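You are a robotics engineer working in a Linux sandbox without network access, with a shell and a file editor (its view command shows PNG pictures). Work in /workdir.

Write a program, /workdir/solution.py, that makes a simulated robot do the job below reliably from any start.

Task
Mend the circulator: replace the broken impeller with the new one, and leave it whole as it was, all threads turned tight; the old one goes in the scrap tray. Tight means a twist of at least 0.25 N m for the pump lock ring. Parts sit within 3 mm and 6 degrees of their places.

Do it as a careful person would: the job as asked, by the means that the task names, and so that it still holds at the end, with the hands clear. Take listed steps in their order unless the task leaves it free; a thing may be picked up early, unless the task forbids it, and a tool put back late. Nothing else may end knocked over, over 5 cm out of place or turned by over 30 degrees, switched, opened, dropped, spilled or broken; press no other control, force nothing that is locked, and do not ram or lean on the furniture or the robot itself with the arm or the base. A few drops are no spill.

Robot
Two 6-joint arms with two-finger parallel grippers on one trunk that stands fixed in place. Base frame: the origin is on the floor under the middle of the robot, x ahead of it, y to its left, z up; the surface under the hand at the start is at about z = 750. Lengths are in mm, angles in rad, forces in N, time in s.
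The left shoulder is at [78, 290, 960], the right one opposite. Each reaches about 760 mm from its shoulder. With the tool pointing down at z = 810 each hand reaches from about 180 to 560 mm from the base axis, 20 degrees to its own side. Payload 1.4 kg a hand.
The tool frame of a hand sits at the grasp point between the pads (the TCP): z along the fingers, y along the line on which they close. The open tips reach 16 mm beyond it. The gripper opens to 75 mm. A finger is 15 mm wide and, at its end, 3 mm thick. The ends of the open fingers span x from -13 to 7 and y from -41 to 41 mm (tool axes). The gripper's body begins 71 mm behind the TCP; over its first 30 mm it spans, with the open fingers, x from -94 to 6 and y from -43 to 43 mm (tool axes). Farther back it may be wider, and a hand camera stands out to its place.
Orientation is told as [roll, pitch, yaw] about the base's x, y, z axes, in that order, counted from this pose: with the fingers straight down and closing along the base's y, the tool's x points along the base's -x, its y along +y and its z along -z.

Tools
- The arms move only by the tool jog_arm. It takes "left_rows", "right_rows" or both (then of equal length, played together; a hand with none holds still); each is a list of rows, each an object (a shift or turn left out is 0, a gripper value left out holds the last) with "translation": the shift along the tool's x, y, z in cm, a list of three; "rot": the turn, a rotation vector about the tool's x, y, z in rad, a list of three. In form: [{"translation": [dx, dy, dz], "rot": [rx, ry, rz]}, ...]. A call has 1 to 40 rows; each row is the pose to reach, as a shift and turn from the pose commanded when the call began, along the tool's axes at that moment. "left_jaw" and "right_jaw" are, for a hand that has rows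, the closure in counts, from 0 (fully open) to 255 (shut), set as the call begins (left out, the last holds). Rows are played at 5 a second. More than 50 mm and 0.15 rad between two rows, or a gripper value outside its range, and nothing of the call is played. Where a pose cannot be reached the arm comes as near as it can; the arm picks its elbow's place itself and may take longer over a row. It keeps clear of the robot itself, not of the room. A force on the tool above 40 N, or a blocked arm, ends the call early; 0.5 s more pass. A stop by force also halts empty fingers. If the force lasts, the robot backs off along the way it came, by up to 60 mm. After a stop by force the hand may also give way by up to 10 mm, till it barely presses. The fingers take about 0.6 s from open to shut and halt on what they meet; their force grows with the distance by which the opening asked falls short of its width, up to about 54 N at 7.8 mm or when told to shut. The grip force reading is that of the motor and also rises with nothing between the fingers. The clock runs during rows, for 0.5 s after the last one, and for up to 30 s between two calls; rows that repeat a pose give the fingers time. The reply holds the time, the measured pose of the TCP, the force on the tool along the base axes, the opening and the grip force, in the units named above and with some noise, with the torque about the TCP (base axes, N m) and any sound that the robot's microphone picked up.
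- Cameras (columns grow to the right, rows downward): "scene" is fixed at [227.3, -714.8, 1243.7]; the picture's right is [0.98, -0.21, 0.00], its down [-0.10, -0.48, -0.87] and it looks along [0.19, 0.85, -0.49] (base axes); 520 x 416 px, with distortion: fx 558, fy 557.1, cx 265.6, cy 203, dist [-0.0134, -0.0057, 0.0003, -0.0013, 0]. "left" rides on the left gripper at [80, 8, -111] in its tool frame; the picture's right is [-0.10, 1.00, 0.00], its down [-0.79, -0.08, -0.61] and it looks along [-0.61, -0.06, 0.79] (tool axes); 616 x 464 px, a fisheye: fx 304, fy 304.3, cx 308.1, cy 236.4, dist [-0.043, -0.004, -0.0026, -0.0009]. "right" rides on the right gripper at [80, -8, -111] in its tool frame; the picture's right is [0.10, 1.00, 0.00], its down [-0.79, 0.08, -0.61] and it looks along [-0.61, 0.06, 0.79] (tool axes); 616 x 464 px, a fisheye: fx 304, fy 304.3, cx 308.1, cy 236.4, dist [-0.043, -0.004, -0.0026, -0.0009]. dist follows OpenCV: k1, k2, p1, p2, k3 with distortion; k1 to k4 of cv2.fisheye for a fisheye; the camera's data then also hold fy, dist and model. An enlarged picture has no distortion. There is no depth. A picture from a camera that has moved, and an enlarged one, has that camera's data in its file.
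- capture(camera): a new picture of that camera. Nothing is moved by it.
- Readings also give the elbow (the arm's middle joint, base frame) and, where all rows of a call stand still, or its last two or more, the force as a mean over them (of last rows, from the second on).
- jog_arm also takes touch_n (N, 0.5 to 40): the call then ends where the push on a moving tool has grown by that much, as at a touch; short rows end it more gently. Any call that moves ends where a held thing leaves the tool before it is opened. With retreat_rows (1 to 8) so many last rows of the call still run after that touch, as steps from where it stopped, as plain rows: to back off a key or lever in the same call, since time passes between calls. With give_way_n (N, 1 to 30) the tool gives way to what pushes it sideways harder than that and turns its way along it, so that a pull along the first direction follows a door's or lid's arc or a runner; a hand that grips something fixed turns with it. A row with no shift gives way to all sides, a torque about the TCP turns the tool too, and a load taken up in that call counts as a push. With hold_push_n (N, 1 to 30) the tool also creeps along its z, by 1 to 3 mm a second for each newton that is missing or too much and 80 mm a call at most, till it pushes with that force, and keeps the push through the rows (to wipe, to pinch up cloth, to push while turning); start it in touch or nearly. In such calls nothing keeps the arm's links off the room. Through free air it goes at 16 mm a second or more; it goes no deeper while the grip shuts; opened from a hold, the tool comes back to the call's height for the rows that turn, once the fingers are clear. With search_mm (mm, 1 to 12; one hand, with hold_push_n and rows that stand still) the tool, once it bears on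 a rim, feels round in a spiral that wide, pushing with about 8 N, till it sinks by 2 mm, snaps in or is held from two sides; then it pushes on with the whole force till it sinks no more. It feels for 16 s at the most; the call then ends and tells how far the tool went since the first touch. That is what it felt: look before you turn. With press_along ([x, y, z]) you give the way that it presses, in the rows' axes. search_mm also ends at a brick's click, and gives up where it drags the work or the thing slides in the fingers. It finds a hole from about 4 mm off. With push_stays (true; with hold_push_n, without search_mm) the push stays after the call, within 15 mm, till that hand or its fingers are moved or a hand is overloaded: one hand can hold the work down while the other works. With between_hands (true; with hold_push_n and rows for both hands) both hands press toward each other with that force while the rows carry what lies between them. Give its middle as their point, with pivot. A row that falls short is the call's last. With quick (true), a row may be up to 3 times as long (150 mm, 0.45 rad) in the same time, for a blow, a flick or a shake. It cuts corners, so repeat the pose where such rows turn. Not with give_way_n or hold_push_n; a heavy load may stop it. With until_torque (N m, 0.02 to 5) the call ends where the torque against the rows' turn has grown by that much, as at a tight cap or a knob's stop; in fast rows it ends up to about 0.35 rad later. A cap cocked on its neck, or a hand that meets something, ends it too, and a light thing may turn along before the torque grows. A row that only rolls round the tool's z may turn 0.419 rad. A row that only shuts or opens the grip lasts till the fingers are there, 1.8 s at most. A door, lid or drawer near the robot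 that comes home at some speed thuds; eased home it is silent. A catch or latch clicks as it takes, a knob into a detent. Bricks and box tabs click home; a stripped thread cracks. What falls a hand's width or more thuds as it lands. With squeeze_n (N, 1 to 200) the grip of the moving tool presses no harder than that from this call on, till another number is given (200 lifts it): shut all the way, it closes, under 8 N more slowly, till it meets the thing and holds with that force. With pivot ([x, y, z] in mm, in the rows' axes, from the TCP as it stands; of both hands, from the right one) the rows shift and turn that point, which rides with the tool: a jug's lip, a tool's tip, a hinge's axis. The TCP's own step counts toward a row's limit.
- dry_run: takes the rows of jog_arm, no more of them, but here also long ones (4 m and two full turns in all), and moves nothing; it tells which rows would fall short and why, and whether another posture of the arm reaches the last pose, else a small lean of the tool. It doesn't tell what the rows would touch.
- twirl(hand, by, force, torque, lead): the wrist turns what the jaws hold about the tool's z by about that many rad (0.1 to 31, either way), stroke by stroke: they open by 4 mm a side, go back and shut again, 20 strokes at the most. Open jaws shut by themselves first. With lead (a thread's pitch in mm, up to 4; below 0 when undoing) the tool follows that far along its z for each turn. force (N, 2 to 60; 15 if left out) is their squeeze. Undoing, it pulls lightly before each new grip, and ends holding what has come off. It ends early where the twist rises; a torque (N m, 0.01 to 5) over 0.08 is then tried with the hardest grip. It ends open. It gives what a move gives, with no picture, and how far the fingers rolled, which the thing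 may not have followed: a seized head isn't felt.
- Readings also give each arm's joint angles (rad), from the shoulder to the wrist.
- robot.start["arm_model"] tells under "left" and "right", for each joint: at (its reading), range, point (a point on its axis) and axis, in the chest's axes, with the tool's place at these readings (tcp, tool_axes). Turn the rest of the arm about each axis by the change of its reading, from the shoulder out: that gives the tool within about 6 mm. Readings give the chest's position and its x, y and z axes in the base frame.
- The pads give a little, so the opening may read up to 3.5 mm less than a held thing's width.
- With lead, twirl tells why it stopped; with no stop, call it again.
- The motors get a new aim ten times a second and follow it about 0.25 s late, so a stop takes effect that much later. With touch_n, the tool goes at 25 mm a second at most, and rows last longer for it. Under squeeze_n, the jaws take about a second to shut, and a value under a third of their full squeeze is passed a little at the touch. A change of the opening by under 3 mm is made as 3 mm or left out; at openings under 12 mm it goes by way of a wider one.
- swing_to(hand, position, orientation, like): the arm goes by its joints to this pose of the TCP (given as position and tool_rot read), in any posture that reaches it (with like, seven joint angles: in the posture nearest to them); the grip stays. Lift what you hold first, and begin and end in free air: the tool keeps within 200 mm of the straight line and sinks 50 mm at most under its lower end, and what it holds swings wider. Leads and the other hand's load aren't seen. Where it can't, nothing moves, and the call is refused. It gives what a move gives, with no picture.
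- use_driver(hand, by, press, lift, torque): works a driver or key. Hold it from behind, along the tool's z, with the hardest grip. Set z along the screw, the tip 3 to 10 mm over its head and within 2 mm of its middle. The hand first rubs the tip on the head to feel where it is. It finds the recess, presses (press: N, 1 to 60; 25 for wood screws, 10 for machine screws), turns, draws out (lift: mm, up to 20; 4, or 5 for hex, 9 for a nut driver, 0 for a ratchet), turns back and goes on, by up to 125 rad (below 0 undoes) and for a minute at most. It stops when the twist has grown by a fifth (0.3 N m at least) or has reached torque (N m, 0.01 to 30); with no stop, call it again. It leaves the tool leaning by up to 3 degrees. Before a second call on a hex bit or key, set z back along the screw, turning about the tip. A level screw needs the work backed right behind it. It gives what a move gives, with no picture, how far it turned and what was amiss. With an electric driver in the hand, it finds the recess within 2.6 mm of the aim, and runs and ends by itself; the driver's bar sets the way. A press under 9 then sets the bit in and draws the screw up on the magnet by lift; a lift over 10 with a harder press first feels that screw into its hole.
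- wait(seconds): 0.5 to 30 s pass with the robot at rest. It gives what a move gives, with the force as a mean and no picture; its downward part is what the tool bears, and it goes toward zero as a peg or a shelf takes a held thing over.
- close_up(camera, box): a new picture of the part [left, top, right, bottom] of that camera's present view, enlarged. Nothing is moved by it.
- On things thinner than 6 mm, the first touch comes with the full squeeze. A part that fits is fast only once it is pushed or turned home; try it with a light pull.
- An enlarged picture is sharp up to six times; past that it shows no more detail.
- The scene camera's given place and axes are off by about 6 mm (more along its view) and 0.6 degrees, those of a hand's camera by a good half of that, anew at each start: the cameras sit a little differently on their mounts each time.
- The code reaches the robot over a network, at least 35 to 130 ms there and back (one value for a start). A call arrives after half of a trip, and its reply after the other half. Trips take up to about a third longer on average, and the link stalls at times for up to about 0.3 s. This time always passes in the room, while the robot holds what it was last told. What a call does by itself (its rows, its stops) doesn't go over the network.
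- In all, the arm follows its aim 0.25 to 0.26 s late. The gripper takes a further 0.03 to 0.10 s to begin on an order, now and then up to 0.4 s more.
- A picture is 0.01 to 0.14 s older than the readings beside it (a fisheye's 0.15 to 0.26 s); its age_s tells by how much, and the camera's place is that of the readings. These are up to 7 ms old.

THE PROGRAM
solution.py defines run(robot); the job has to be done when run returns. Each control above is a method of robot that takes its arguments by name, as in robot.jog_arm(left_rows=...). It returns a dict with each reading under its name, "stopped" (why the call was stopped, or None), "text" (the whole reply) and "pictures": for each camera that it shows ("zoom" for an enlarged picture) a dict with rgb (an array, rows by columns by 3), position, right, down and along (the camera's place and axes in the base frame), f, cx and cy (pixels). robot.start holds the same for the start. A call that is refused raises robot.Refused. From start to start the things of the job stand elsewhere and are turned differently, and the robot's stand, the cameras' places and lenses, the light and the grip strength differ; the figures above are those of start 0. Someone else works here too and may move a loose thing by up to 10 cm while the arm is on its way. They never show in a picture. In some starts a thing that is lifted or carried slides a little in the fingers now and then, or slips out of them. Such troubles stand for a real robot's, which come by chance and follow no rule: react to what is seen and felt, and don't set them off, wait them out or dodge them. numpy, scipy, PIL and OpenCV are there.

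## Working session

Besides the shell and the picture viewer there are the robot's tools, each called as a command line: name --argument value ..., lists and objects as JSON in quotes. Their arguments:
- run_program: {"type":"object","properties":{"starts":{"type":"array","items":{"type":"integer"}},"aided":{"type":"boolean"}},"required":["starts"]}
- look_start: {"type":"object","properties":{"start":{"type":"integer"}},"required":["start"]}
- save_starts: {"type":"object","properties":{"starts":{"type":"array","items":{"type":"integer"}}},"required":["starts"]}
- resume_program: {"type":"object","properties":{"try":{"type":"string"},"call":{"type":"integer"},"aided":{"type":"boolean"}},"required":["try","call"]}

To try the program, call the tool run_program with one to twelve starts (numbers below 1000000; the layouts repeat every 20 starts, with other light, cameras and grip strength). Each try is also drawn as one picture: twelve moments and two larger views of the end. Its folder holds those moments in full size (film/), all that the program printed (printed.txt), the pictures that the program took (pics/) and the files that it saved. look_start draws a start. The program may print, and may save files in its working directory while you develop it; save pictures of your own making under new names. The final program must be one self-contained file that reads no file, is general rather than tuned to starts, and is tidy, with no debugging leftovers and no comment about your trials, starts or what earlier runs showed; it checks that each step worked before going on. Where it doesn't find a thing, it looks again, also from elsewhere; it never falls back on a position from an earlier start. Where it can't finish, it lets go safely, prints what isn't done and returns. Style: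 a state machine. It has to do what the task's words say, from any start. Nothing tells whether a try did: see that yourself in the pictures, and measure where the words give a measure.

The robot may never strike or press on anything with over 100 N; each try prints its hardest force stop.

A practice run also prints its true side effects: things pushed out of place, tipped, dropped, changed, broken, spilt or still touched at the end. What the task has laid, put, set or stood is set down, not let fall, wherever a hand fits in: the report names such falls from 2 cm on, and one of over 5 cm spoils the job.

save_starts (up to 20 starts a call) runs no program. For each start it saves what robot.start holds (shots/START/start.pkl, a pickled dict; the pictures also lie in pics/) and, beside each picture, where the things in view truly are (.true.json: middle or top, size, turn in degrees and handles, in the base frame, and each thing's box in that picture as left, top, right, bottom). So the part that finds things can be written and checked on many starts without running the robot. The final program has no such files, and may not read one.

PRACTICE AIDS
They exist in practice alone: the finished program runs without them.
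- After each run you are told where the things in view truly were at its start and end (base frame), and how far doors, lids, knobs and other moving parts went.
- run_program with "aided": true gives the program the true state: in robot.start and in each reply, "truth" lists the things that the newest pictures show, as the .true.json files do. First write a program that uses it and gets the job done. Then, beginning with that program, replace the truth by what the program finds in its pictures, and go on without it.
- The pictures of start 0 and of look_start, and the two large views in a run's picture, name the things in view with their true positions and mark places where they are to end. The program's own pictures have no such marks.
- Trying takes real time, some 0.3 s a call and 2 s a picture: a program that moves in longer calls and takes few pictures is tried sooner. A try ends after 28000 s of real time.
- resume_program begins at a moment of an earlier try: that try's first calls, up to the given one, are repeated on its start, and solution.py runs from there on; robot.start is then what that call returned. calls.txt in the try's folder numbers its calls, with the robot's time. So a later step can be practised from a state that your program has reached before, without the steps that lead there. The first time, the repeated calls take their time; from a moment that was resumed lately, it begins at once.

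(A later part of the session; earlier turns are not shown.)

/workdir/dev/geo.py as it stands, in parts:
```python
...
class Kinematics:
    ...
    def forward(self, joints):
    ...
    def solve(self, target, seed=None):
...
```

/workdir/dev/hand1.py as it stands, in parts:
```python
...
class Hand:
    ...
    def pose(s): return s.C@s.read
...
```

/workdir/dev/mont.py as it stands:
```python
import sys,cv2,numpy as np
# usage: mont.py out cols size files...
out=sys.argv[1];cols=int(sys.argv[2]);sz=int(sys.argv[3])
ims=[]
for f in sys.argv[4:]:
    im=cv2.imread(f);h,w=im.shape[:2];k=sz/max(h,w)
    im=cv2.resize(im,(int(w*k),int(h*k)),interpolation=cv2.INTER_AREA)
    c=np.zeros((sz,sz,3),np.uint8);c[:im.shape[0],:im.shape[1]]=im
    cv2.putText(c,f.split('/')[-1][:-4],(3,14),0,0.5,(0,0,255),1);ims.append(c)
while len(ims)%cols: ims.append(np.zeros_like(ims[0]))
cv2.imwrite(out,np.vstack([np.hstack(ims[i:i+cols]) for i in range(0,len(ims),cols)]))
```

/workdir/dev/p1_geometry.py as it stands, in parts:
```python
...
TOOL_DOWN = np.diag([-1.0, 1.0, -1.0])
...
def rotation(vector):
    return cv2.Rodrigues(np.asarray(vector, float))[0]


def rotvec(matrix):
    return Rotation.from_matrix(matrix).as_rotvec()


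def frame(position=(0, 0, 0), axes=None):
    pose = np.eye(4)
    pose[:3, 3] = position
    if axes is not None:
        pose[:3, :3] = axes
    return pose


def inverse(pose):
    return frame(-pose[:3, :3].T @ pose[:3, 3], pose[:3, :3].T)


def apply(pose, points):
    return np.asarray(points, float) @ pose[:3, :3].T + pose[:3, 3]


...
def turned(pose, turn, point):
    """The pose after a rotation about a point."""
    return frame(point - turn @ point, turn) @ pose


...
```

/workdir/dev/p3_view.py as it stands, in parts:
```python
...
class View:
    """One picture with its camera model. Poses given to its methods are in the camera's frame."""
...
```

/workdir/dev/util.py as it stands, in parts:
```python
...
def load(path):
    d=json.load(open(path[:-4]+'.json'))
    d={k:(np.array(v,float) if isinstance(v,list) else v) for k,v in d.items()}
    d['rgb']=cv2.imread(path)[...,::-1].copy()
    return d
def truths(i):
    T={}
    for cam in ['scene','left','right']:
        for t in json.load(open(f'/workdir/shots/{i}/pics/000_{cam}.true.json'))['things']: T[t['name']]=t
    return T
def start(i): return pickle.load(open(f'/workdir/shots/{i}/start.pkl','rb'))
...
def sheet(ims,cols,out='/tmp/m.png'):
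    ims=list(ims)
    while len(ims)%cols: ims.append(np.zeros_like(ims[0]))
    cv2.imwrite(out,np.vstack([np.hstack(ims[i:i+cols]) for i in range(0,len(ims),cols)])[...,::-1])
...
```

```bash
cd /workdir; cat dev/bundle.py; cat dev/e4.py; cat solution.py | tail -40; python3 -c "
import sys;sys.path.insert(0,'dev')
from util import *
import json
print(json.dumps(truths(4),indent=0)[:3000])
s=start(0);print(s.keys());print(s['arm_model'])"
```

```text
from scipy.spatial import cKDTree
def bundle(views,poses,makers,prm,free,others=None,rounds=((8,3),(5,1.5),(3,1),(2,.7)),posefree=1.0):
    """views[i] sees makers[i](prm) at poses[i]"""
    others=others or [()]*len(views)
    for reach,sig in rounds:
        H=np.eye(len(free))*.3;g=np.zeros(len(free));keep=[];tot=[]
        for i,v in enumerate(views):
            k=1 if v.fisheye else 2
            S=makers[i](prm);rows,px,n=v.trace(visible_outline(S,poses[i],others[i]),poses[i])
            off,st=v.edges(rows,px,n,reach*k);sup=st*np.exp(-.5*(off/(sig*k))**2);j=np.arange(len(rows)),sup.argmax(1)
            miss,w=off[j],sup[j]/k**2
            eye=inverse(poses[i])[:3,3]
            J=[]
            for name in free:
                q=dict(prm);q[name]+=.02
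                r2=np.vstack([s.outline(eye) for s in makers[i](q) if s.colour is not None])
                d,idx=cKDTree(np.c_[r2[:,:3],r2[:,3:6]*5,r2[:,9]*50]).query(np.c_[rows[:,:3],rows[:,3:6]*5,rows[:,9]*50])
                dv=r2[idx,:3]-rows[:,:3]; dv-=rows[:,3:6]*(dv*rows[:,3:6]).sum(1)[:,None]
                dv[norm(dv)>.06]=0
                J.append(((v.project(apply(poses[i],rows[:,:3]+dv))-px)*n).sum(1)/.02)
            J=np.array(J).T
            B=np.stack([((v.project(apply(poses[i]@frame(s[:3],rotation(s[3:]/100)),rows[:,:3]))-px)*n).sum(1)/1e-3 for s in np.eye(6)*1e-3],1)
            Hb=B.T@(w[:,None]*B)+np.eye(6)*posefree;Hab=J.T@(w[:,None]*B);gb=B.T@(w*miss)
            H+=J.T@(w[:,None]*J)-Hab@np.linalg.solve(Hb,Hab.T);g+=J.T@(w*miss)-Hab@np.linalg.solve(Hb,gb);keep.append((Hb,Hab,gb))
            v.debug=(rows,px,n,miss,(abs(miss)<.7*k)&(w>0),w);tot.append(v.debug[4].mean())
        x=np.linalg.solve(H,g)
        for name,d in zip(free,x): prm[name]+=d
        for i,(Hb,Hab,gb) in enumerate(keep):
            s=np.linalg.solve(Hb,gb-Hab.T@x);poses[i]=poses[i]@frame(s[:3],rotation(s[3:]/100))
    sd=.4*np.sqrt(np.diag(np.linalg.inv(H)))
    print(' '.join(f'{k}={prm[k]:.2f}({s:.2f})' for k,s in zip(free,sd)),np.round(tot,2))
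import pickle
def run(robot):
    L=Hand(robot,'left');Rr=Hand(robot,'right')
    t=truth(robot.start,'circulator motor');c=np.array(t['centre'])
    W=frame([c[0],c[1],750],rotation([0,0,np.radians(t['yaw'])]))
    Rr.goto(frame([230,-330,1000],tool_axes(0)))
    L.goto(frame([280,250,900],tool_axes(0)));L.calibrate()
    az=np.arctan2(c[1]-300,c[0]-60)
    for lean,qs in ((0,(.5,1,1.5,1.9)),(.2,(1.9,1.4,.9,.4,-.1,-.6,-1.1)),(.4,(-.6,0,.6,1.2))):
        for q in qs:
            L.goto(frame([c[0],c[1],885],tool_axes(az+q,lean)));L.look(W,MOTOR+RING_ON,f'{lean} {q}')
            if q in (1,.4,-.6,1.2,1.9): L.zoom([c[0],c[1],795],85)
    pickle.dump(Hand.robot_log,open('log.pkl','wb'))
        if jaw is not None: a[s.side+'_jaw']=jaw
        s.r=s.robot.jog_arm(**a,**kw)
    def goto(s,T,it=1,**kw):
        for i in range(it): s.rel(inverse(s.pose)@T,**kw)
    def shift(s,d,**kw): s.rel(frame(s.pose[:3,:3].T@np.array(d,float)),**kw)
    def grip(s,jaw,**kw): s.rel(np.eye(4),jaw=jaw,hold=3,**kw)
    def calibrate(s):
        v=View(s.robot.close_up(camera=s.side,box=[180,150,430,400])['pictures']['zoom']);S=finger_lines(s.gap)
        p,sc=v.shifted(S,inverse(s.mount),(),.08);F=v.fit(S,p,slack=(5,.002),reach=6)
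        print('calib',(s.mount@F.pose)[:3,3],F.share);s.mount=inverse(F.pose)
    def look(s,W,S,tag=''):
        s.cap=s.robot.capture(camera=s.side);v=s.v=View(s.cap['pictures'][s.side])
        O=[(gripper_solids(s.gap),inverse(s.mount))]
        p,sc=v.shifted(S,inverse(s.pose@s.mount)@W,O,.12);F=v.fit(S,p,O);s.F=F
        if F.share>.6: s.C=W@inverse(s.read@s.mount@F.pose)
        print('  look',tag,round(sc,2),round(F.share,2),F.count,'err pos',(s.pose[:3,3]-s.read[:3,3]).round(1),'rot',np.degrees(rotvec(s.C[:3,:3])).round(1),'q',s.r[s.side+'_joint angles'])
        s.robot_log.append((s.side,tag,s.cap['pictures'][s.side],F.pose,s.mount,s.gap,s.cap.get('truth')))
    robot_log=[]
    def zoom(s,P,radius,tag=''):
        c=apply(inverse(s.pose@s.mount),P);u=s.v.project(c);h=304*radius/norm(c)
        z=s.robot.close_up(camera=s.side,box=[int(max(0,u[0]-h)),int(max(0,u[1]-h)),int(min(616,u[0]+h)),int(min(464,u[1]+h))])
        s.robot_log.append((s.side,tag+'z',z['pictures']['zoom'],s.F.pose,s.mount,s.gap,z.get('truth')))
def truth(r,name):
    for t in r.get('truth',[]):
        if t['name']==name: return t
def tshow(r):
    print('   truth',[(t['name'][-8:],t['centre'],t['yaw'],t['tilt']) for t in r.get('truth',[]) if t['name'].startswith(('pump','new','broken'))])
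import pickle
def run(robot):
    L=Hand(robot,'left');Rr=Hand(robot,'right')
    t=truth(robot.start,'circulator motor');c=np.array(t['centre'])
    W=frame([c[0],c[1],750],rotation([0,0,np.radians(t['yaw'])]))
    Rr.goto(frame([230,-330,1000],tool_axes(0)))
    L.goto(frame([280,250,900],tool_axes(0)));L.calibrate()
    az=np.arctan2(c[1]-300,c[0]-60)
    for lean,qs in ((0,(.5,1,1.5,1.9)),(.2,(1.9,1.4,.9,.4,-.1,-.6,-1.1)),(.4,(-.6,0,.6,1.2))):
        for q in qs:
            L.goto(frame([c[0],c[1],885],tool_axes(az+q,lean)));L.look(W,MOTOR+RING_ON,f'{lean} {q}')
            if q in (1,.4,-.6,1.2,1.9): L.zoom([c[0],c[1],795],85)
    pickle.dump(Hand.robot_log,open('log.pkl','wb'))
{
"circulator motor": {
"name": "circulator motor",
"centre": [
373.0,
4.0,
792.0
],
"size": [
150.0,
110.0,
84.0
],
"yaw": -97.0,
"tilt": 0,
"foot_top_z": [
750.0,
834.0
],
"box": [
351,
121,
486,
221
]
},
"new impeller": {
"name": "new impeller",
"centre": [
374.0,
192.0,
772.0
],
"size": [
39.0,
39.0,
28.0
],
"yaw": -93.0,
"tilt": 0,
"foot_top_z": [
758.0,
786.0
],
"box": [
509,
200,
531,
226
]
},
"pump cover": {
"name": "pump cover",
"centre": [
373.0,
4.0,
841.0
],
"size": [
52.0,
52.0,
34.0
],
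"yaw": -97.0,
"tilt": 0,
"foot_top_z": [
824.0,
858.0
],
"box": [
421,
201,
455,
239
]
},
"pump lock ring": {
"name": "pump lock ring",
"centre": [
373.0,
4.0,
828.0
],
"size": [
60.0,
60.0,
16.0
],
"yaw": -97.0,
"tilt": 0,
"foot_top_z": [
820.0,
837.0
],
"box": [
409,
184,
462,
238
]
},
"scrap": {
"name": "scrap",
"top": [
420.0,
-193.0,
754.0
],
"size": [
134.0,
104.0
],
"yaw": -82.0
},
"impeller board": {
"name": "impeller board",
"centre": [
374.0,
192.0,
755.0
],
"size": [
100.0,
90.0,
11.0
],
"yaw": -93.0,
"tilt": 0,
"foot_top_z": [
750.0,
761.0
],
"box": [
481,
173,
551,
241
]
},
"scrap tray": {
"name": "scrap tray",
"centre": [
420.0,
-193.0,
764.0
],
"size": [
140.0,
110.0,
28.0
],
"yaw": -82.0,
"tilt": 0,
"foot_top_z": [
750.0,
778.0
],
"box": [
204,
142,
322,
231
]
},
"circulator leaflet": {
"name": "circulator leaflet",
"centre": [
632.0,
67.0,
883.0
],
"size": [
420.0,
193.0,
265.0
],
"yaw": -88.0,
"tilt": 0,
"foot_top_z": [
750.0,
1015.0
],
"box": [
279,
253,
531,
465
]
}
}
dict_keys(['stopped', 'text', 't', 'left_position', 'left_tool_rot', 'left_wrist_force', 'left_torque', 'left_finger_gap', 'left_gripper_force', 'left_joint angles', 'left_elbow', 'right_position', 'right_tool_rot', 'right_wrist_force', 'right_torque', 'right_finger_gap', 'right_gripper_force', 'right_joint angles', 'right_elbow', 'chest position', 'chest axes', 'pictures', 'arm_model'])
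{'left': {'at': [0.49829, 0.1967, 0.0, 1.59523, 1.34862, 1.57341, 0.49759], 'range': [[-2.58309, 3.01942], [-1.53589, 2.05949], [0.0, 0.0], [0.03491, 3.05433], [-1.53589, 1.53589], [0.03491, 3.10669], [-2.05949, 2.05949]], 'point': [[60.0, 300.0, -40.9], [77.6, 290.4, 0.0], [77.6, 290.4, 0.0], [122.9, 265.8, 258.9], [344.4, 145.2, 263.7], [379.2, 126.4, 189.8], [344.6, 145.3, 154.4]], 'axis': [[0.0, 0.0, -1.0], [0.4779, 0.8784, 0.0], [0.0, 0.0, 0.0], [0.4779, 0.8784, 0.0], [0.4779, 0.8784, 0.0], [0.8784, -0.4779, 0.001], [-0.0022, -0.0018, 1.0]], 'slides': [False, False, False, False, False, False, False], 'tcp': [300.9, 145.6, 23.3], 'tool_axes': [[-1.0, 0.0006, -0.0022], [0.0006, 1.0, 0.0018], [0.0022, 0.0018, -1.0]]}, 'right': {'at': [0.51714, 0.22916, 0.0, 1.55683, 1.35682, 1.56783, 0.5147], 'range': [[-2.58309, 3.01942], [-1.53589, 2.05949], [0.0, 0.0], [0.03491, 3.05433], [-1.53589, 1.53589], [0.03491, 3.10669], [-2.05949, 2.05949]], 'point': [[60.0, -300.0, -40.9], [77.4, -290.1, 0.0], [77.4, -290.1, 0.0], [129.5, -260.4, 257.1], [348.7, -135.8, 263.4], [383.0, -116.3, 189.4], [348.5, -135.8, 154.1]], 'axis': [[0.0, 0.0, 1.0], [-0.4944, 0.8693, 0.0], [0.0, 0.0, 0.0], [-0.4944, 0.8693, 0.0], [-0.4944, 0.8693, 0.0], [-0.8693, -0.4944, 0.0011], [-0.0024, 0.002, -1.0]], 'slides': [False, False, False, False, False, False, False], 'tcp': [304.2, -135.6, 23.2], 'tool_axes': [[-1.0, -0.0023, 0.0024], [-0.0023, 1.0, 0.002], [-0.0024, 0.002, -1.0]]}}
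```

View /workdir/start0/pics/000_scene.png

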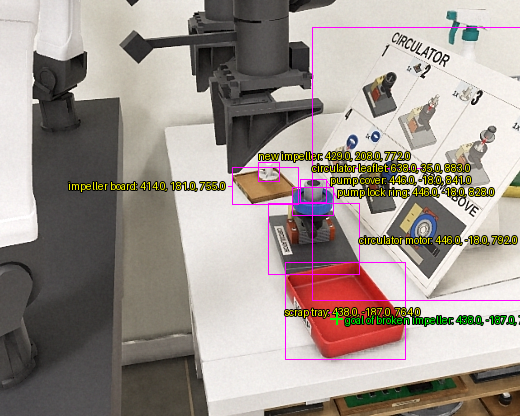

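```bash
cd /workdir; python3 dev/mont.py /tmp/m.png 4 400 runs/006_start4/pics/064_zoom.png runs/006_start4/pics/075_zoom.png runs/007_start4/pics/081* runs/007_start4/pics/085*.png runs/007_start4/pics/093*.png runs/007_start4/pics/103*.png 2>&1 | tail -1; ls runs/00[5-9]*/pics | grep png | tr '\n' ' '
```

```text
AttributeError: 'NoneType' object has no attribute 'shape'
031_left.png 032_left.png 037_left.png 040_left.png 043_left.png 046_left.png 047_zoom.png 050_left.png 051_zoom.png 052_zoom.png 052_left.png 053_left.png 055_left.png 058_left.png 063_left.png 064_zoom.png 066_left.png 067_zoom.png 069_left.png 071_left.png 074_left.png 075_zoom.png 077_zoom.png 080_left.png 081_zoom.png 084_left.png 085_zoom.png 088_left.png 092_left.png 093_zoom.png 094_zoom.png 099_left.png 102_left.png 103_zoom.png 106_left.png 107_zoom.png 109_left.png 110_zoom.png 112_left.png 113_zoom.png 116_left.png 117_zoom.png 119_left.png 120_zoom.png 121_zoom.png 123_left.png 124_zoom.png 126_left.png 127_zoom.png 135_left.png 136_zoom.png 138_right.png 139_zoom.png 140_zoom.png 143_left.png 144_zoom.png 146_left.png 147_zoom.png 000_left.png 000_right.png 000_scene.png 004_left.png 005_zoom.png 009_left.png 010_zoom.png 014_left.png 015_zoom.png 017_zoom.png 018_zoom.png 020_zoom.png 
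```

```bash
cd /workdir; python3 dev/mont.py /tmp/m.png 4 420 runs/006_start4/pics/064_zoom.png runs/006_start4/pics/075_zoom.png runs/007_start4/pics/081_zoom.png runs/007_start4/pics/085_zoom.png runs/007_start4/pics/093_zoom.png runs/007_start4/pics/103_zoom.png runs/007_start4/pics/107_zoom.png runs/007_start4/pics/113_zoom.png runs/007_start4/pics/120_zoom.png runs/008_start4/pics/136_zoom.png runs/008_start4/pics/147_zoom.png runs/009_start0/pics/005_zoom.png
```

```text
(no output)
```

View /tmp/m.png

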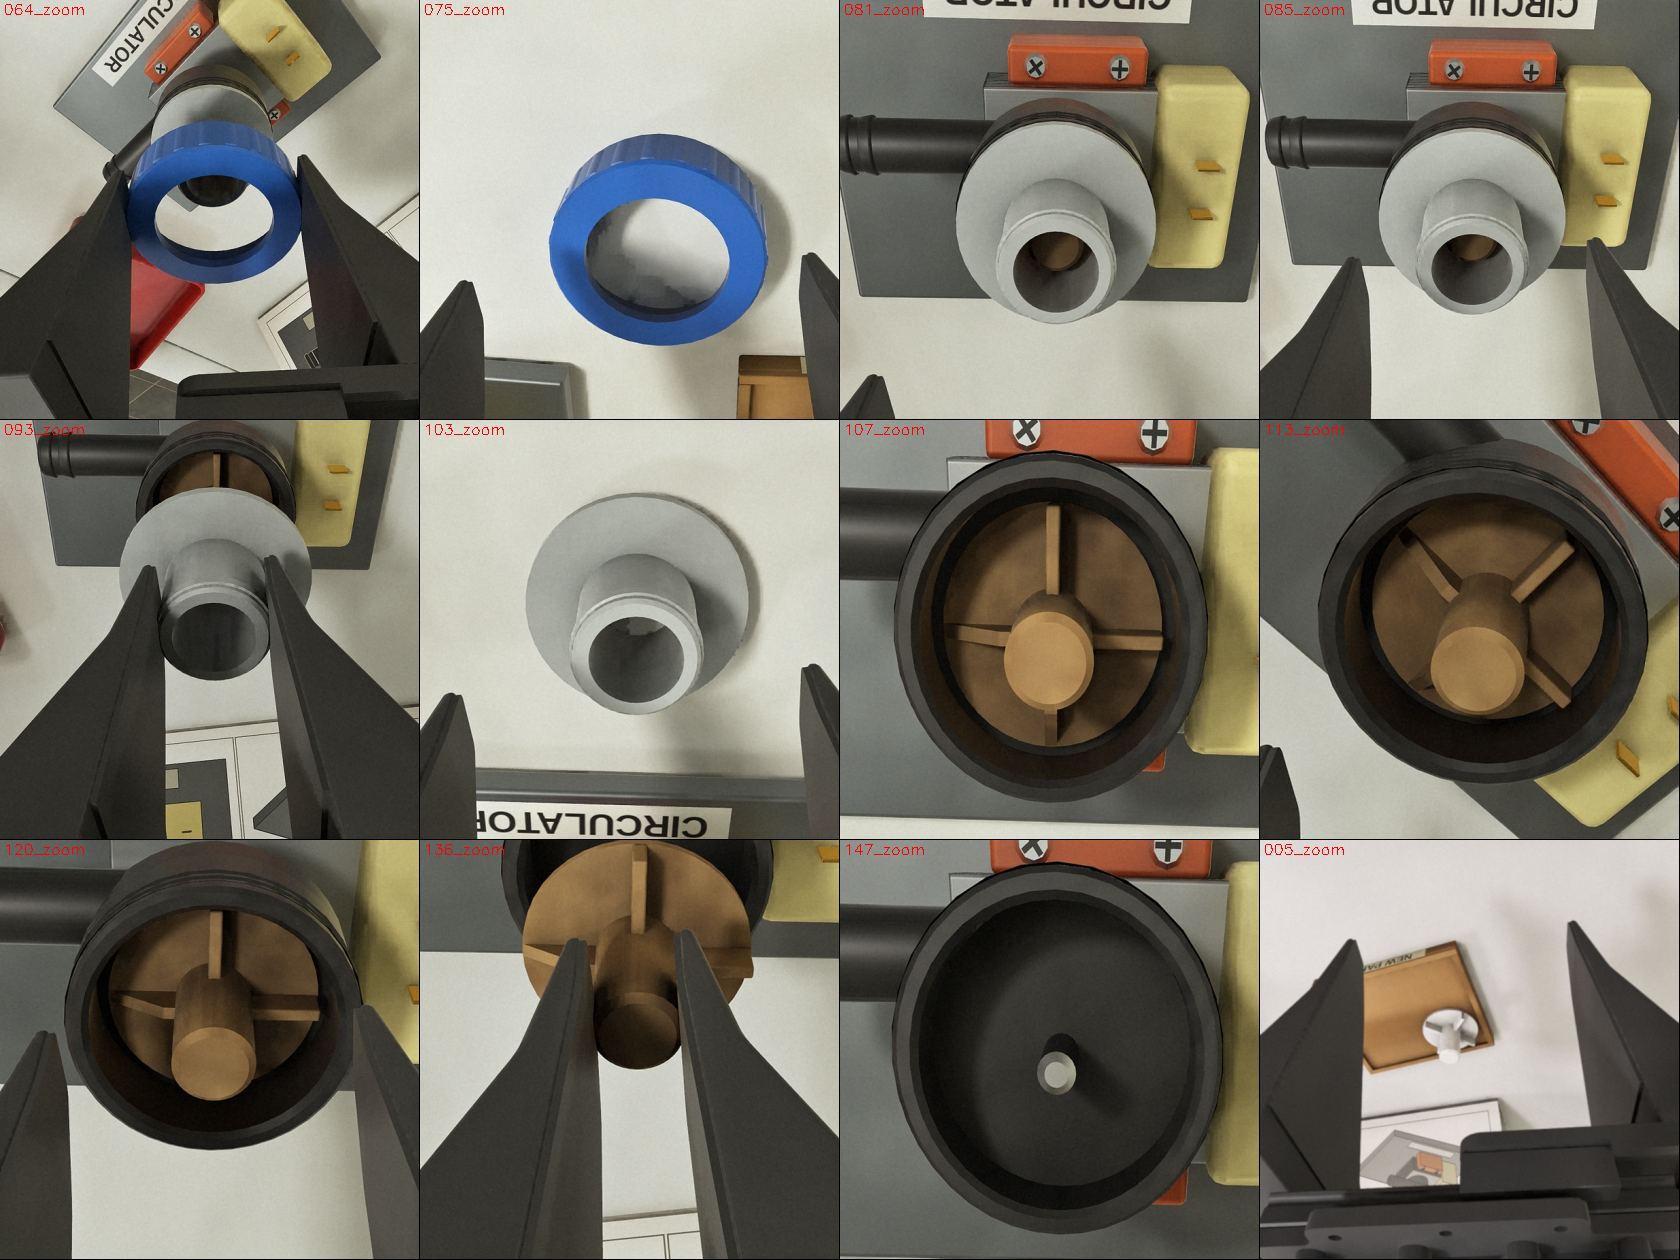

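```bash
cd /workdir; cat > dev/lib.py <<'EOF'
import sys,os,glob
_here='/workdir/dev/'
def parts(upto=9):
    return [f for f in sorted(glob.glob(_here+'p[0-9]_*.py')) if int(os.path.basename(f)[1])<=upto]
for _f in parts(int(os.environ.get('UPTO',9))): exec(compile(open(_f).read(),_f,'exec'))
exec(open(_here+'util.py').read())
EOF
cat > /tmp/t1.py <<'EOF'
exec(open('/workdir/dev/lib.py').read())
import importlib.util
sys.path.insert(0,'/workdir/dev');import geo
from scipy.optimize import least_squares
for run,st in (('010_start6',6),('010_start15',15)):
    log=pickle.load(open(f'/workdir/runs/{run}/log.pkl','rb'));s=start(st)
    K=geo.Kinematics(s['arm_model']['left'],frame(s['chest position'],np.array(s['chest axes']).T))
    read0=frame(s['left_position'],Rotation.from_euler('xyz',s['left_tool_rot']).as_matrix()@TOOL_DOWN)
    m0=inverse(read0)@View(s['pictures']['left']).pose
    t=truths(st)['circulator motor'];W=frame([*t['centre'][:2],750],rotation([0,0,np.radians(t['yaw'])]))
    D=[]
    for side,tag,pic,F,mount,gap,tr in log:
        if tag.endswith('z'): continue
        read=View(pic).pose@inverse(m0);true=W@inverse(mount@F)
        q=K.solve(read);D.append((tag,read,true,q))
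    for tag,read,true,q in D: print(tag,true[:3,3]-read[:3,3],np.degrees(rotvec(true[:3,:3]@read[:3,:3].T)),q)
    def res(model,n,pr=1):
        def f(x):
            out=[]
            for tag,read,true,q in D:
                P=model(x,read,q);out.append(np.r_[P[:3,3]-true[:3,3],100*rotvec(P[:3,:3]@true[:3,:3].T)])
            return np.r_[np.ravel(out),x*.02]
        r=least_squares(f,np.zeros(n),loss='soft_l1');e=r.fun[:-n].reshape(-1,6)
        print('   rms',np.sqrt((e**2).mean(0)),'med',np.median(abs(e),0),r.x)
    def about(p):
        return lambda x,read,q: frame(x[:3])@turned(read,rotation(x[3:6]/100),apply(read,p))
    for p in ((0,0,0),(-44,0,-166.5),(-44,0,-200)): print(p);res(about(np.array(p)),6)
    print('tool frame');res(lambda x,read,q:read@frame(x[:3],rotation(x[3:6]/100)),6)
    print('both');res(lambda x,read,q:frame(x[:3])@turned(read,rotation(x[3:6]/100),read[:3,3])@frame(x[6:9],rotation(x[9:12]/100)),12)
    print('joints');res(lambda x,read,q:K.forward(q+x[:6]/100)[0],6)
    print('joints+base');res(lambda x,read,q:frame(x[6:9])@K.forward(q+x[:6]/100)[0],9)
    print('joints+base+tool');res(lambda x,read,q:frame(x[6:9])@K.forward(q+x[:6]/100)[0]@frame(x[9:12],rotation(x[12:15]/100)),15)
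EOF
python3 /tmp/t1.py
```

```text
0 0.5 [  5.41 -15.56  17.37] [-3.04 -7.11 -1.42] [0.65 1.16 0.46 1.53 1.57 0.46]
0 1 [-6.36 -5.84 -1.52] [-0.53 -3.95 -1.51] [0.65 1.16 0.46 1.53 1.57 0.46]
0 1.5 [-5.89 -8.34  0.31] [-0.45 -3.93 -1.81] [0.57 0.99 0.71 1.48 1.54 1.4 ]
0 1.9 [-5.33 -8.53  1.28] [-0.56 -3.94 -1.88] [0.57 0.86 0.98 1.36 1.54 1.81]
0.2 1.9 [-4.35 -8.96  1.62] [-0.82 -3.69 -1.65] [0.64 0.94 0.8  1.51 1.73 1.89]
0.2 1.4 [-4.97 -8.67  2.02] [-0.8  -3.6  -1.66] [0.64 0.94 0.84 1.39 1.74 1.38]
0.2 0.9 [-4.95 -8.29  2.05] [-0.44 -3.84 -1.42] [0.64 0.92 0.86 1.29 1.7  0.88]
0.2 0.4 [-4.93 -7.91  1.87] [-0.49 -3.99 -1.32] [0.65 0.91 0.87 1.23 1.61 0.38]
0.2 -0.1 [-4.29 -7.59  1.75] [-0.55 -4.19 -1.1 ] [ 0.66  0.91  0.87  1.22  1.51 -0.1 ]
0.2 -0.6 [-4.3  -8.04  0.83] [-0.71 -4.37 -1.18] [ 0.67  0.92  0.87  1.25  1.42 -0.59]
0.2 -1.1 [-3.41 -7.66  0.97] [-0.93 -4.26 -1.38] [ 0.68  0.94  0.81  1.36  1.36 -1.08]
0.4 -0.6 [-5.18 -9.09  3.02] [-0.56 -4.45 -1.18] [ 0.64  0.72  1.23  0.94  1.3  -0.59]
0.4 0 [-4.65 -6.81  4.91] [-0.55 -4.05 -1.12] [0.65 0.67 1.31 0.82 1.53 0.  ]
0.4 0.6 [-5.57 -8.36  5.29] [-0.56 -3.84 -1.12] [0.69 0.71 1.24 0.92 1.76 0.59]
0.4 1.2 [-5.43 -9.18  4.17] [-0.82 -3.54 -1.37] [0.71 0.83 1.04 1.19 1.91 1.21]
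(0, 0, 0)
   rms [2.75 2.07 4.32 1.12 1.45 0.43] med [0.55 0.64 1.03 0.24 0.32 0.41] [-4.88 -8.3   2.   -1.16 -7.02 -2.45]
(-44, 0, -166.5)
   rms [2.69 2.22 4.58 1.12 1.44 0.43] med [0.37 0.6  0.46 0.23 0.37 0.35] [-16.73  -6.55   2.73  -1.15  -7.06  -2.39]
(-44, 0, -200)
   rms [2.68 2.24 4.6  1.12 1.44 0.44] med [0.45 0.64 0.26 0.24 0.36 0.32] [-18.97  -6.06   2.46  -1.16  -7.05  -2.36]
tool frame
   rms [5.64 6.2  4.36 4.04 4.24 0.39] med [2.86 3.09 1.44 4.18 2.44 0.28] [ 3.52 -6.43 -2.57  0.97 -5.92  2.39]
both
   rms [2.7  2.07 4.33 1.14 1.39 0.38] med [0.31 0.26 1.13 0.18 0.14 0.39] [-4.56 -8.58  0.93 -1.49 -6.98 -1.63  0.23  0.42 -1.14 -0.38  0.04  0.91]
joints
   rms [2.65 2.27 4.15 1.23 1.59 0.27] med [1.36 1.29 1.14 0.23 0.39 0.2 ] [  3.2   -6.72  11.03 -10.04   3.41   0.22]
joints+base
   rms [2.57 2.12 4.54 1.08 1.41 0.23] med [0.44 0.91 0.54 0.22 0.2  0.19] [  1.21  -1.03   1.62  -6.89   3.17  -1.63 -15.25  -0.29   1.68]
joints+base+tool
   rms [2.76 2.06 4.58 1.1  1.4  0.23] med [0.22 0.28 0.49 0.12 0.07 0.2 ] [  1.28  -0.31   1.98  -8.18   3.13  -0.83 -15.85   1.5   10.     1.73   0.04   3.93  -0.24   0.19   0.78]
0 0.5 [ 5.42 13.64 -0.75] [4.7  0.81 0.13] [0.81 0.76 1.14 1.23 1.57 0.45]
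0 1 [ 3.18 12.64 -3.59] [ 4.87  1.08 -0.16] [0.79 0.68 1.3  1.11 1.53 0.93]
0 1.5 [ 2.89 11.71 -5.39] [ 4.9   1.43 -0.11] [0.76 0.58 1.46 1.03 1.52 1.41]
0 1.9 [ 3.74 11.6  -6.61] [4.88 1.44 0.02] [0.76 0.51 1.55 1.   1.53 1.8 ]
0.2 1.9 [ 5.29 13.49 -4.49] [4.73 0.98 0.13] [0.84 0.53 1.47 1.11 1.72 1.9 ]
0.2 1.4 [ 4.89 13.94 -4.2 ] [4.78 1.   0.18] [0.85 0.55 1.47 1.02 1.73 1.39]
0.2 0.9 [ 4.39 14.44 -4.89] [4.85 0.99 0.3 ] [0.85 0.55 1.48 0.92 1.69 0.89]
0.2 0.4 [ 4.72 15.1  -5.22] [4.81 0.99 0.4 ] [0.86 0.54 1.49 0.86 1.61 0.4 ]
0.2 -0.1 [ 5.34 15.69 -5.48] [4.8  0.79 0.57] [ 0.87  0.54  1.48  0.85  1.51 -0.08]
0.2 -0.6 [ 6.16 16.15 -5.12] [4.83 0.89 0.44] [ 0.89  0.54  1.48  0.88  1.42 -0.57]
0.2 -1.1 [ 7.06 16.89 -4.38] [4.64 1.09 0.1 ] [ 0.9   0.55  1.46  0.95  1.35 -1.05]
0.4 -0.6 [ 4.24 14.52 -8.72] [4.74 1.13 0.58] [ 0.85  0.41  1.72  0.61  1.31 -0.57]
0.4 0 [ 5.05 15.34 -8.66] [4.58 1.21 0.7 ] [0.87 0.36 1.77 0.54 1.53 0.02]
0.4 0.6 [ 5.9  15.35 -7.21] [4.62 0.94 0.54] [0.92 0.38 1.71 0.63 1.78 0.62]
0.4 1.2 [ 5.74 14.7  -4.69] [4.71 0.68 0.33] [0.93 0.5  1.54 0.91 1.91 1.25]
(0, 0, 0)
   rms [1.09 1.49 1.93 0.16 0.37 0.44] med [0.74 0.87 0.75 0.13 0.17 0.31] [ 4.99 14.48 -5.14  8.31  1.79  0.48]
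(-44, 0, -166.5)
   rms [1.17 1.26 1.12 0.16 0.38 0.44] med [0.81 0.83 1.05 0.13 0.2  0.33] [ 8.15  0.35 -4.42  8.31  1.89  0.5 ]
(-44, 0, -200)
   rms [1.16 1.3  0.75 0.17 0.38 0.44] med [0.82 0.95 0.7  0.13 0.2  0.34] [ 8.75 -2.37 -4.1   8.32  1.89  0.52]
tool frame
   rms [7.79 9.8  2.29 5.22 3.8  0.47] med [6.29 4.86 1.05 4.57 2.92 0.36] [-0.95 12.59  4.54 -4.94  2.45  0.48]
both
   rms [0.81 0.85 1.78 0.17 0.25 0.41] med [0.28 0.52 0.82 0.08 0.19 0.33] [ 6.11 14.37  0.49  8.19  1.74 -1.09  2.88  0.    5.21 -0.53 -0.05 -1.51]
joints
   rms [1.08 1.81 1.12 0.35 0.42 0.35] med [0.45 1.38 0.63 0.25 0.29 0.22] [-1.47  4.23 -5.12  8.15  4.   -1.46]
joints+base
   rms [0.59 0.99 0.42 0.18 0.25 0.26] med [0.45 0.86 0.31 0.09 0.1  0.18] [ 0.71 -1.26  4.12  4.61  4.25  0.53 16.72 -5.4   1.73]
joints+base+tool
   rms [0.44 0.4  0.4  0.15 0.22 0.26] med [0.14 0.24 0.27 0.13 0.14 0.18] [ 1.41 -0.35  3.66  4.17  4.19  0.6  18.68 -2.23  5.83  1.69 -0.08  1.56 -0.22 -0.13 -0.61]
```

```bash
cd /workdir; cat > /tmp/t2.py <<'EOF'
exec(open('/workdir/dev/lib.py').read())
ims=[]
for run in ('010_start6','010_start15'):
    log=pickle.load(open(f'/workdir/runs/{run}/log.pkl','rb'))
    for side,tag,pic,F,mount,gap,tr in log:
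        if tag.endswith('z') and len(ims)<6 and not tag.startswith('0.2 1.9'): ims.append(pic['rgb']);print(tag)
sheet(ims,3)
print(pickle.load(open('/tmp/prm.pkl','rb')))
EOF
python3 /tmp/t2.py | cut -c1-1500; ls /tmp/*.py
```

```text
z
z
z
z
z
z
{'lx': np.float64(40.22416037780912), 'ly0': np.float64(-51.678605352516826), 'ly1': np.float64(-37.43236572185334), 'cx': np.float64(15.761808515055968), 'cx1': np.float64(14.127412950492388), 'cy0': 24, 'cy1': np.float64(34.13314495296089), 'cz': np.float64(34.473049892797555), 'yx0': np.float64(-55.26748726427504), 'yx1': np.float64(-29.417347063699587), 'yy': np.float64(27.06378337210306), 'yz': np.float64(46.4908966526017), 'hr': np.float64(26.409359766164627), 'hz0': np.float64(58.39583774223582), 'hz1': np.float64(78.85283431482883), 'pz': np.float64(12.912201043763698), 'yb': np.float64(3.9789110998196926), 'cb': np.float64(1.694483952522018), 'rr': np.float64(29.920635591055465), 'rz0': np.float64(69.89185121716031), 'rz1': 86.5, 'ri': np.float64(20.016935376550723), 'rl': 82, 'so': 13.6, 'si': np.float64(9.958059281940614), 'sz': np.float64(108.15373321046567), 'fr': np.float64(25.927640704958765), 'fz': np.float64(83.43357825778051), 'sb': 14.2, 'sbz': 104, 'st': np.float64(13.655429605460158), 'p0': np.float64(3.372488333943584), 'pb': 1, 'ir': 19.5, 'iz': 66, 'is_': 7, 'it': 92}
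/tmp/a.py
/tmp/m.py
/tmp/t1.py
/tmp/t2.py
```

View /tmp/m.png

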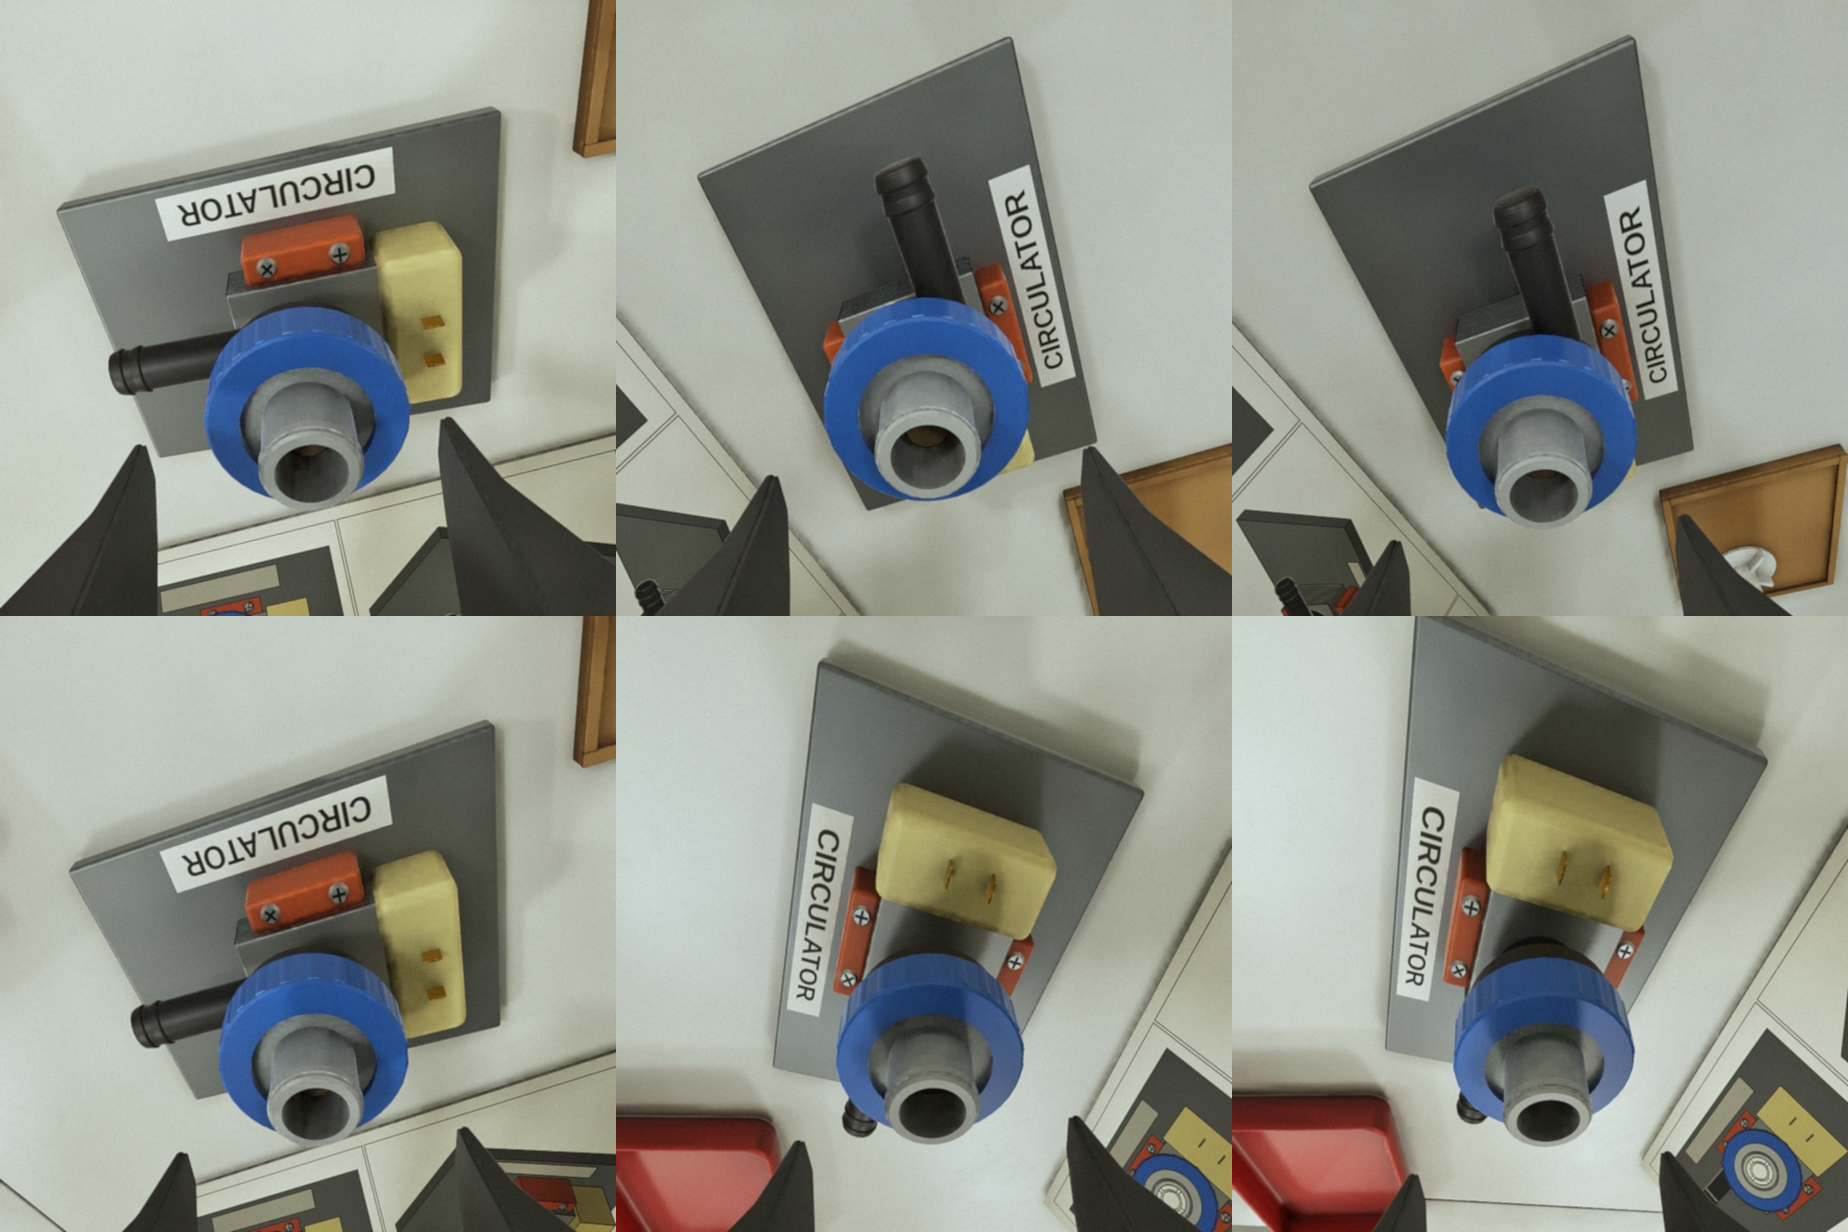

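```bash
cat /tmp/m.py; echo ------; cat /tmp/a.py; cd /workdir; grep -n "truth" runs/008_start4/printed.txt | head; cat runs/008_start4/calls.txt | sed -n 100,150p | cut -c1-150
```

```text
import pickle, json, numpy as np, cv2
for cam in ['scene','left','right']:
    ims=[]
    for i in range(20):
        s=pickle.load(open(f'shots/{i}/start.pkl','rb'))
        im=s['pictures'][cam]['rgb'].copy()
        im=cv2.resize(im,(400,310),interpolation=cv2.INTER_AREA)
        cv2.putText(im,str(i),(5,25),0,0.9,(255,0,0),2)
        ims.append(im)
    M=np.vstack([np.hstack(ims[r*5:r*5+5]) for r in range(4)])
    cv2.imwrite(f'/tmp/all_{cam}.png',M[...,::-1])
for i in range(20):
    s=pickle.load(open(f'shots/{i}/start.pkl','rb'))
    T={}
    for cam in ['scene','left','right']:
        for t in json.load(open(f'shots/{i}/pics/000_{cam}.true.json'))['things']:
            T[t['name']]=t
    print(i, s['left_position'], s['right_position'], s['chest position'], s['pictures']['scene']['position'], s['pictures']['scene']['rgb'].shape,s['pictures']['left']['rgb'].shape)
    for n,t in T.items():
        print('    ',n,t.get('centre',t.get('top')),t['size'],t['yaw'],t.get('foot_top_z'))
------
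import sys; sys.path.insert(0,'/workdir/dev')
from util import *
for f in ('p1_geometry','p2_solids','p3_view','p4_models','bundle'): exec(open(f'dev/{f}.py').read())
prm=dict(lx=40.15,ly0=-51.4,ly1=-37.2,cx=16,cx1=14,cy0=24,cy1=33.9,cz=34,yx0=-54.9,yx1=-29.2,yy=26.9,yz=46.4,hr=26.1,hz0=58,hz1=79,pz=12,yb=3.9,cb=1.2,
 rr=29.8,rz0=70.3,rz1=86.5,ri=20,rl=82,so=13.6,si=10,sz=108,fr=25.8,fz=82,sb=14.2,sbz=104,st=13,p0=0,pb=1,
 ir=19.5,iz=66,is_=7,it=92)
def motor(p):
    return [Box((-75,-55,p['p0']),(75,55,p['pz']),DARK,p['pb']),label_lines(p['lx'],p['ly0'],p['ly1'],p['pz']),Tube(0,17,36,58),
      Box((-25,-25,12),(23,25,36)),Box((-p['cx'],-p['cy1'],p['pz']),(p['cx1'],-p['cy0'],p['cz']),RED,p['cb']),Box((-p['cx'],p['cy0'],p['pz']),(p['cx1'],p['cy1'],p['cz']),RED,p['cb']),
      Box((p['yx0'],-p['yy'],p['pz']),(p['yx1'],p['yy'],p['yz']),YELLOW,p['yb']),Box((20,-20,56),(66,-2,74))]
def cover(p): return [Tube(0,p['fr'],80,p['fz'],LIGHT),Tube(p['si'],p['so'],82,p['sbz']),Tube(p['si'],p['st'],p['sbz'],p['sz'],LIGHT,True)]
def whole(p): return motor(p)+[Tube(0,26.1,58,72),Tube(27,p['rr'],p['rz0'],p['rl'],BLUE),Tube(p['ri'],p['rr'],p['rl'],p['rz1'],BLUE),Tube(0,26,80,82)]+cover(p)[1:]
def covered(p): return motor(p)+[Tube(0,p['hr'],p['hz0'],p['hz1'],DARK)]+cover(p)
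def opened(p): return motor(p)+[Tube(0,p['hr'],p['hz0'],p['hz1'],DARK)]
views=[];poses=[];mk=[];oth=[]
for d in ('010_start6','010_start15'):
    for side,tag,pic,pose,mount,gap,tr in pickle.load(open(f'runs/{d}/log.pkl','rb'))[1:]:
        views.append(View(pic));poses.append(pose);mk.append(whole);oth.append([(gripper_solids(gap),inverse(mount))])
P=pickle.load(open('/tmp/poses.pkl','rb'))
n0=len(views)
for f,p in P.items():
    n=int(f[-12:-9])
    if n in (99,102,92,109,135): continue
    p=p@frame([0,0,-4])
    m=covered if n<90 else opened
    views.append(View(load(f)));poses.append(p);mk.append(m);oth.append(())
    if n in(80,84,106,112,143): views.append(View(load(f[:-12]+'%03d_zoom.png'%(n+1))));poses.append(p);mk.append(m);oth.append(())
free='lx ly0 ly1 cx cx1 cy1 cz yx0 yx1 yy yz hr hz0 hz1 pz yb cb rr rz0 ri si sz fr fz st p0'.split()
bundle(views,poses,mk,prm,free,oth,rounds=((5,2),(4,1.5),(3,1),(3,1),(2,.7),(2,.7)))
pickle.dump(prm,open('/tmp/prm.pkl','wb'))
z=[i for i,v in enumerate(views) if not v.fisheye]
sheet([overlay(views[i],1,None,616) for i in (z[0],z[4],z[12],z[-4],z[-2],z[-1])],3)
11:   truth [('or motor', [373.0, 4.0, 792.0], -97.0, 0), ('impeller', [374.0, 192.0, 772.0], -93.0, 0), ('mp cover', [269.0, 30.0, 767.0], -95.0, 0), ('ock ring', [279.0, 123.0, 758.0], 58.0, 0), ('impeller', [374.0, 3.0, 867.0], -97.0, 0)]
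100 296.8 s capture
101 297.2 s close_up
102 298.5 s jog_arm
103 298.6 s capture
104 298.9 s close_up
105 300.4 s jog_arm
106 300.5 s capture
107 300.8 s close_up
108 302.2 s jog_arm
109 303.3 s jog_arm
110 304.4 s jog_arm
111 305.5 s jog_arm
112 306.5 s jog_arm
113 307.5 s jog_arm
114 307.7 s capture
115 308.1 s close_up
116 311.9 s jog_arm
117 312.1 s capture
118 312.2 s close_up
119 312.4 s close_up
120 313.4 s jog_arm
121 314.6 s jog_arm
122 314.8 s capture
123 315.1 s close_up
124 316.2 s jog_arm
125 316.3 s capture
126 316.7 s close_up
```

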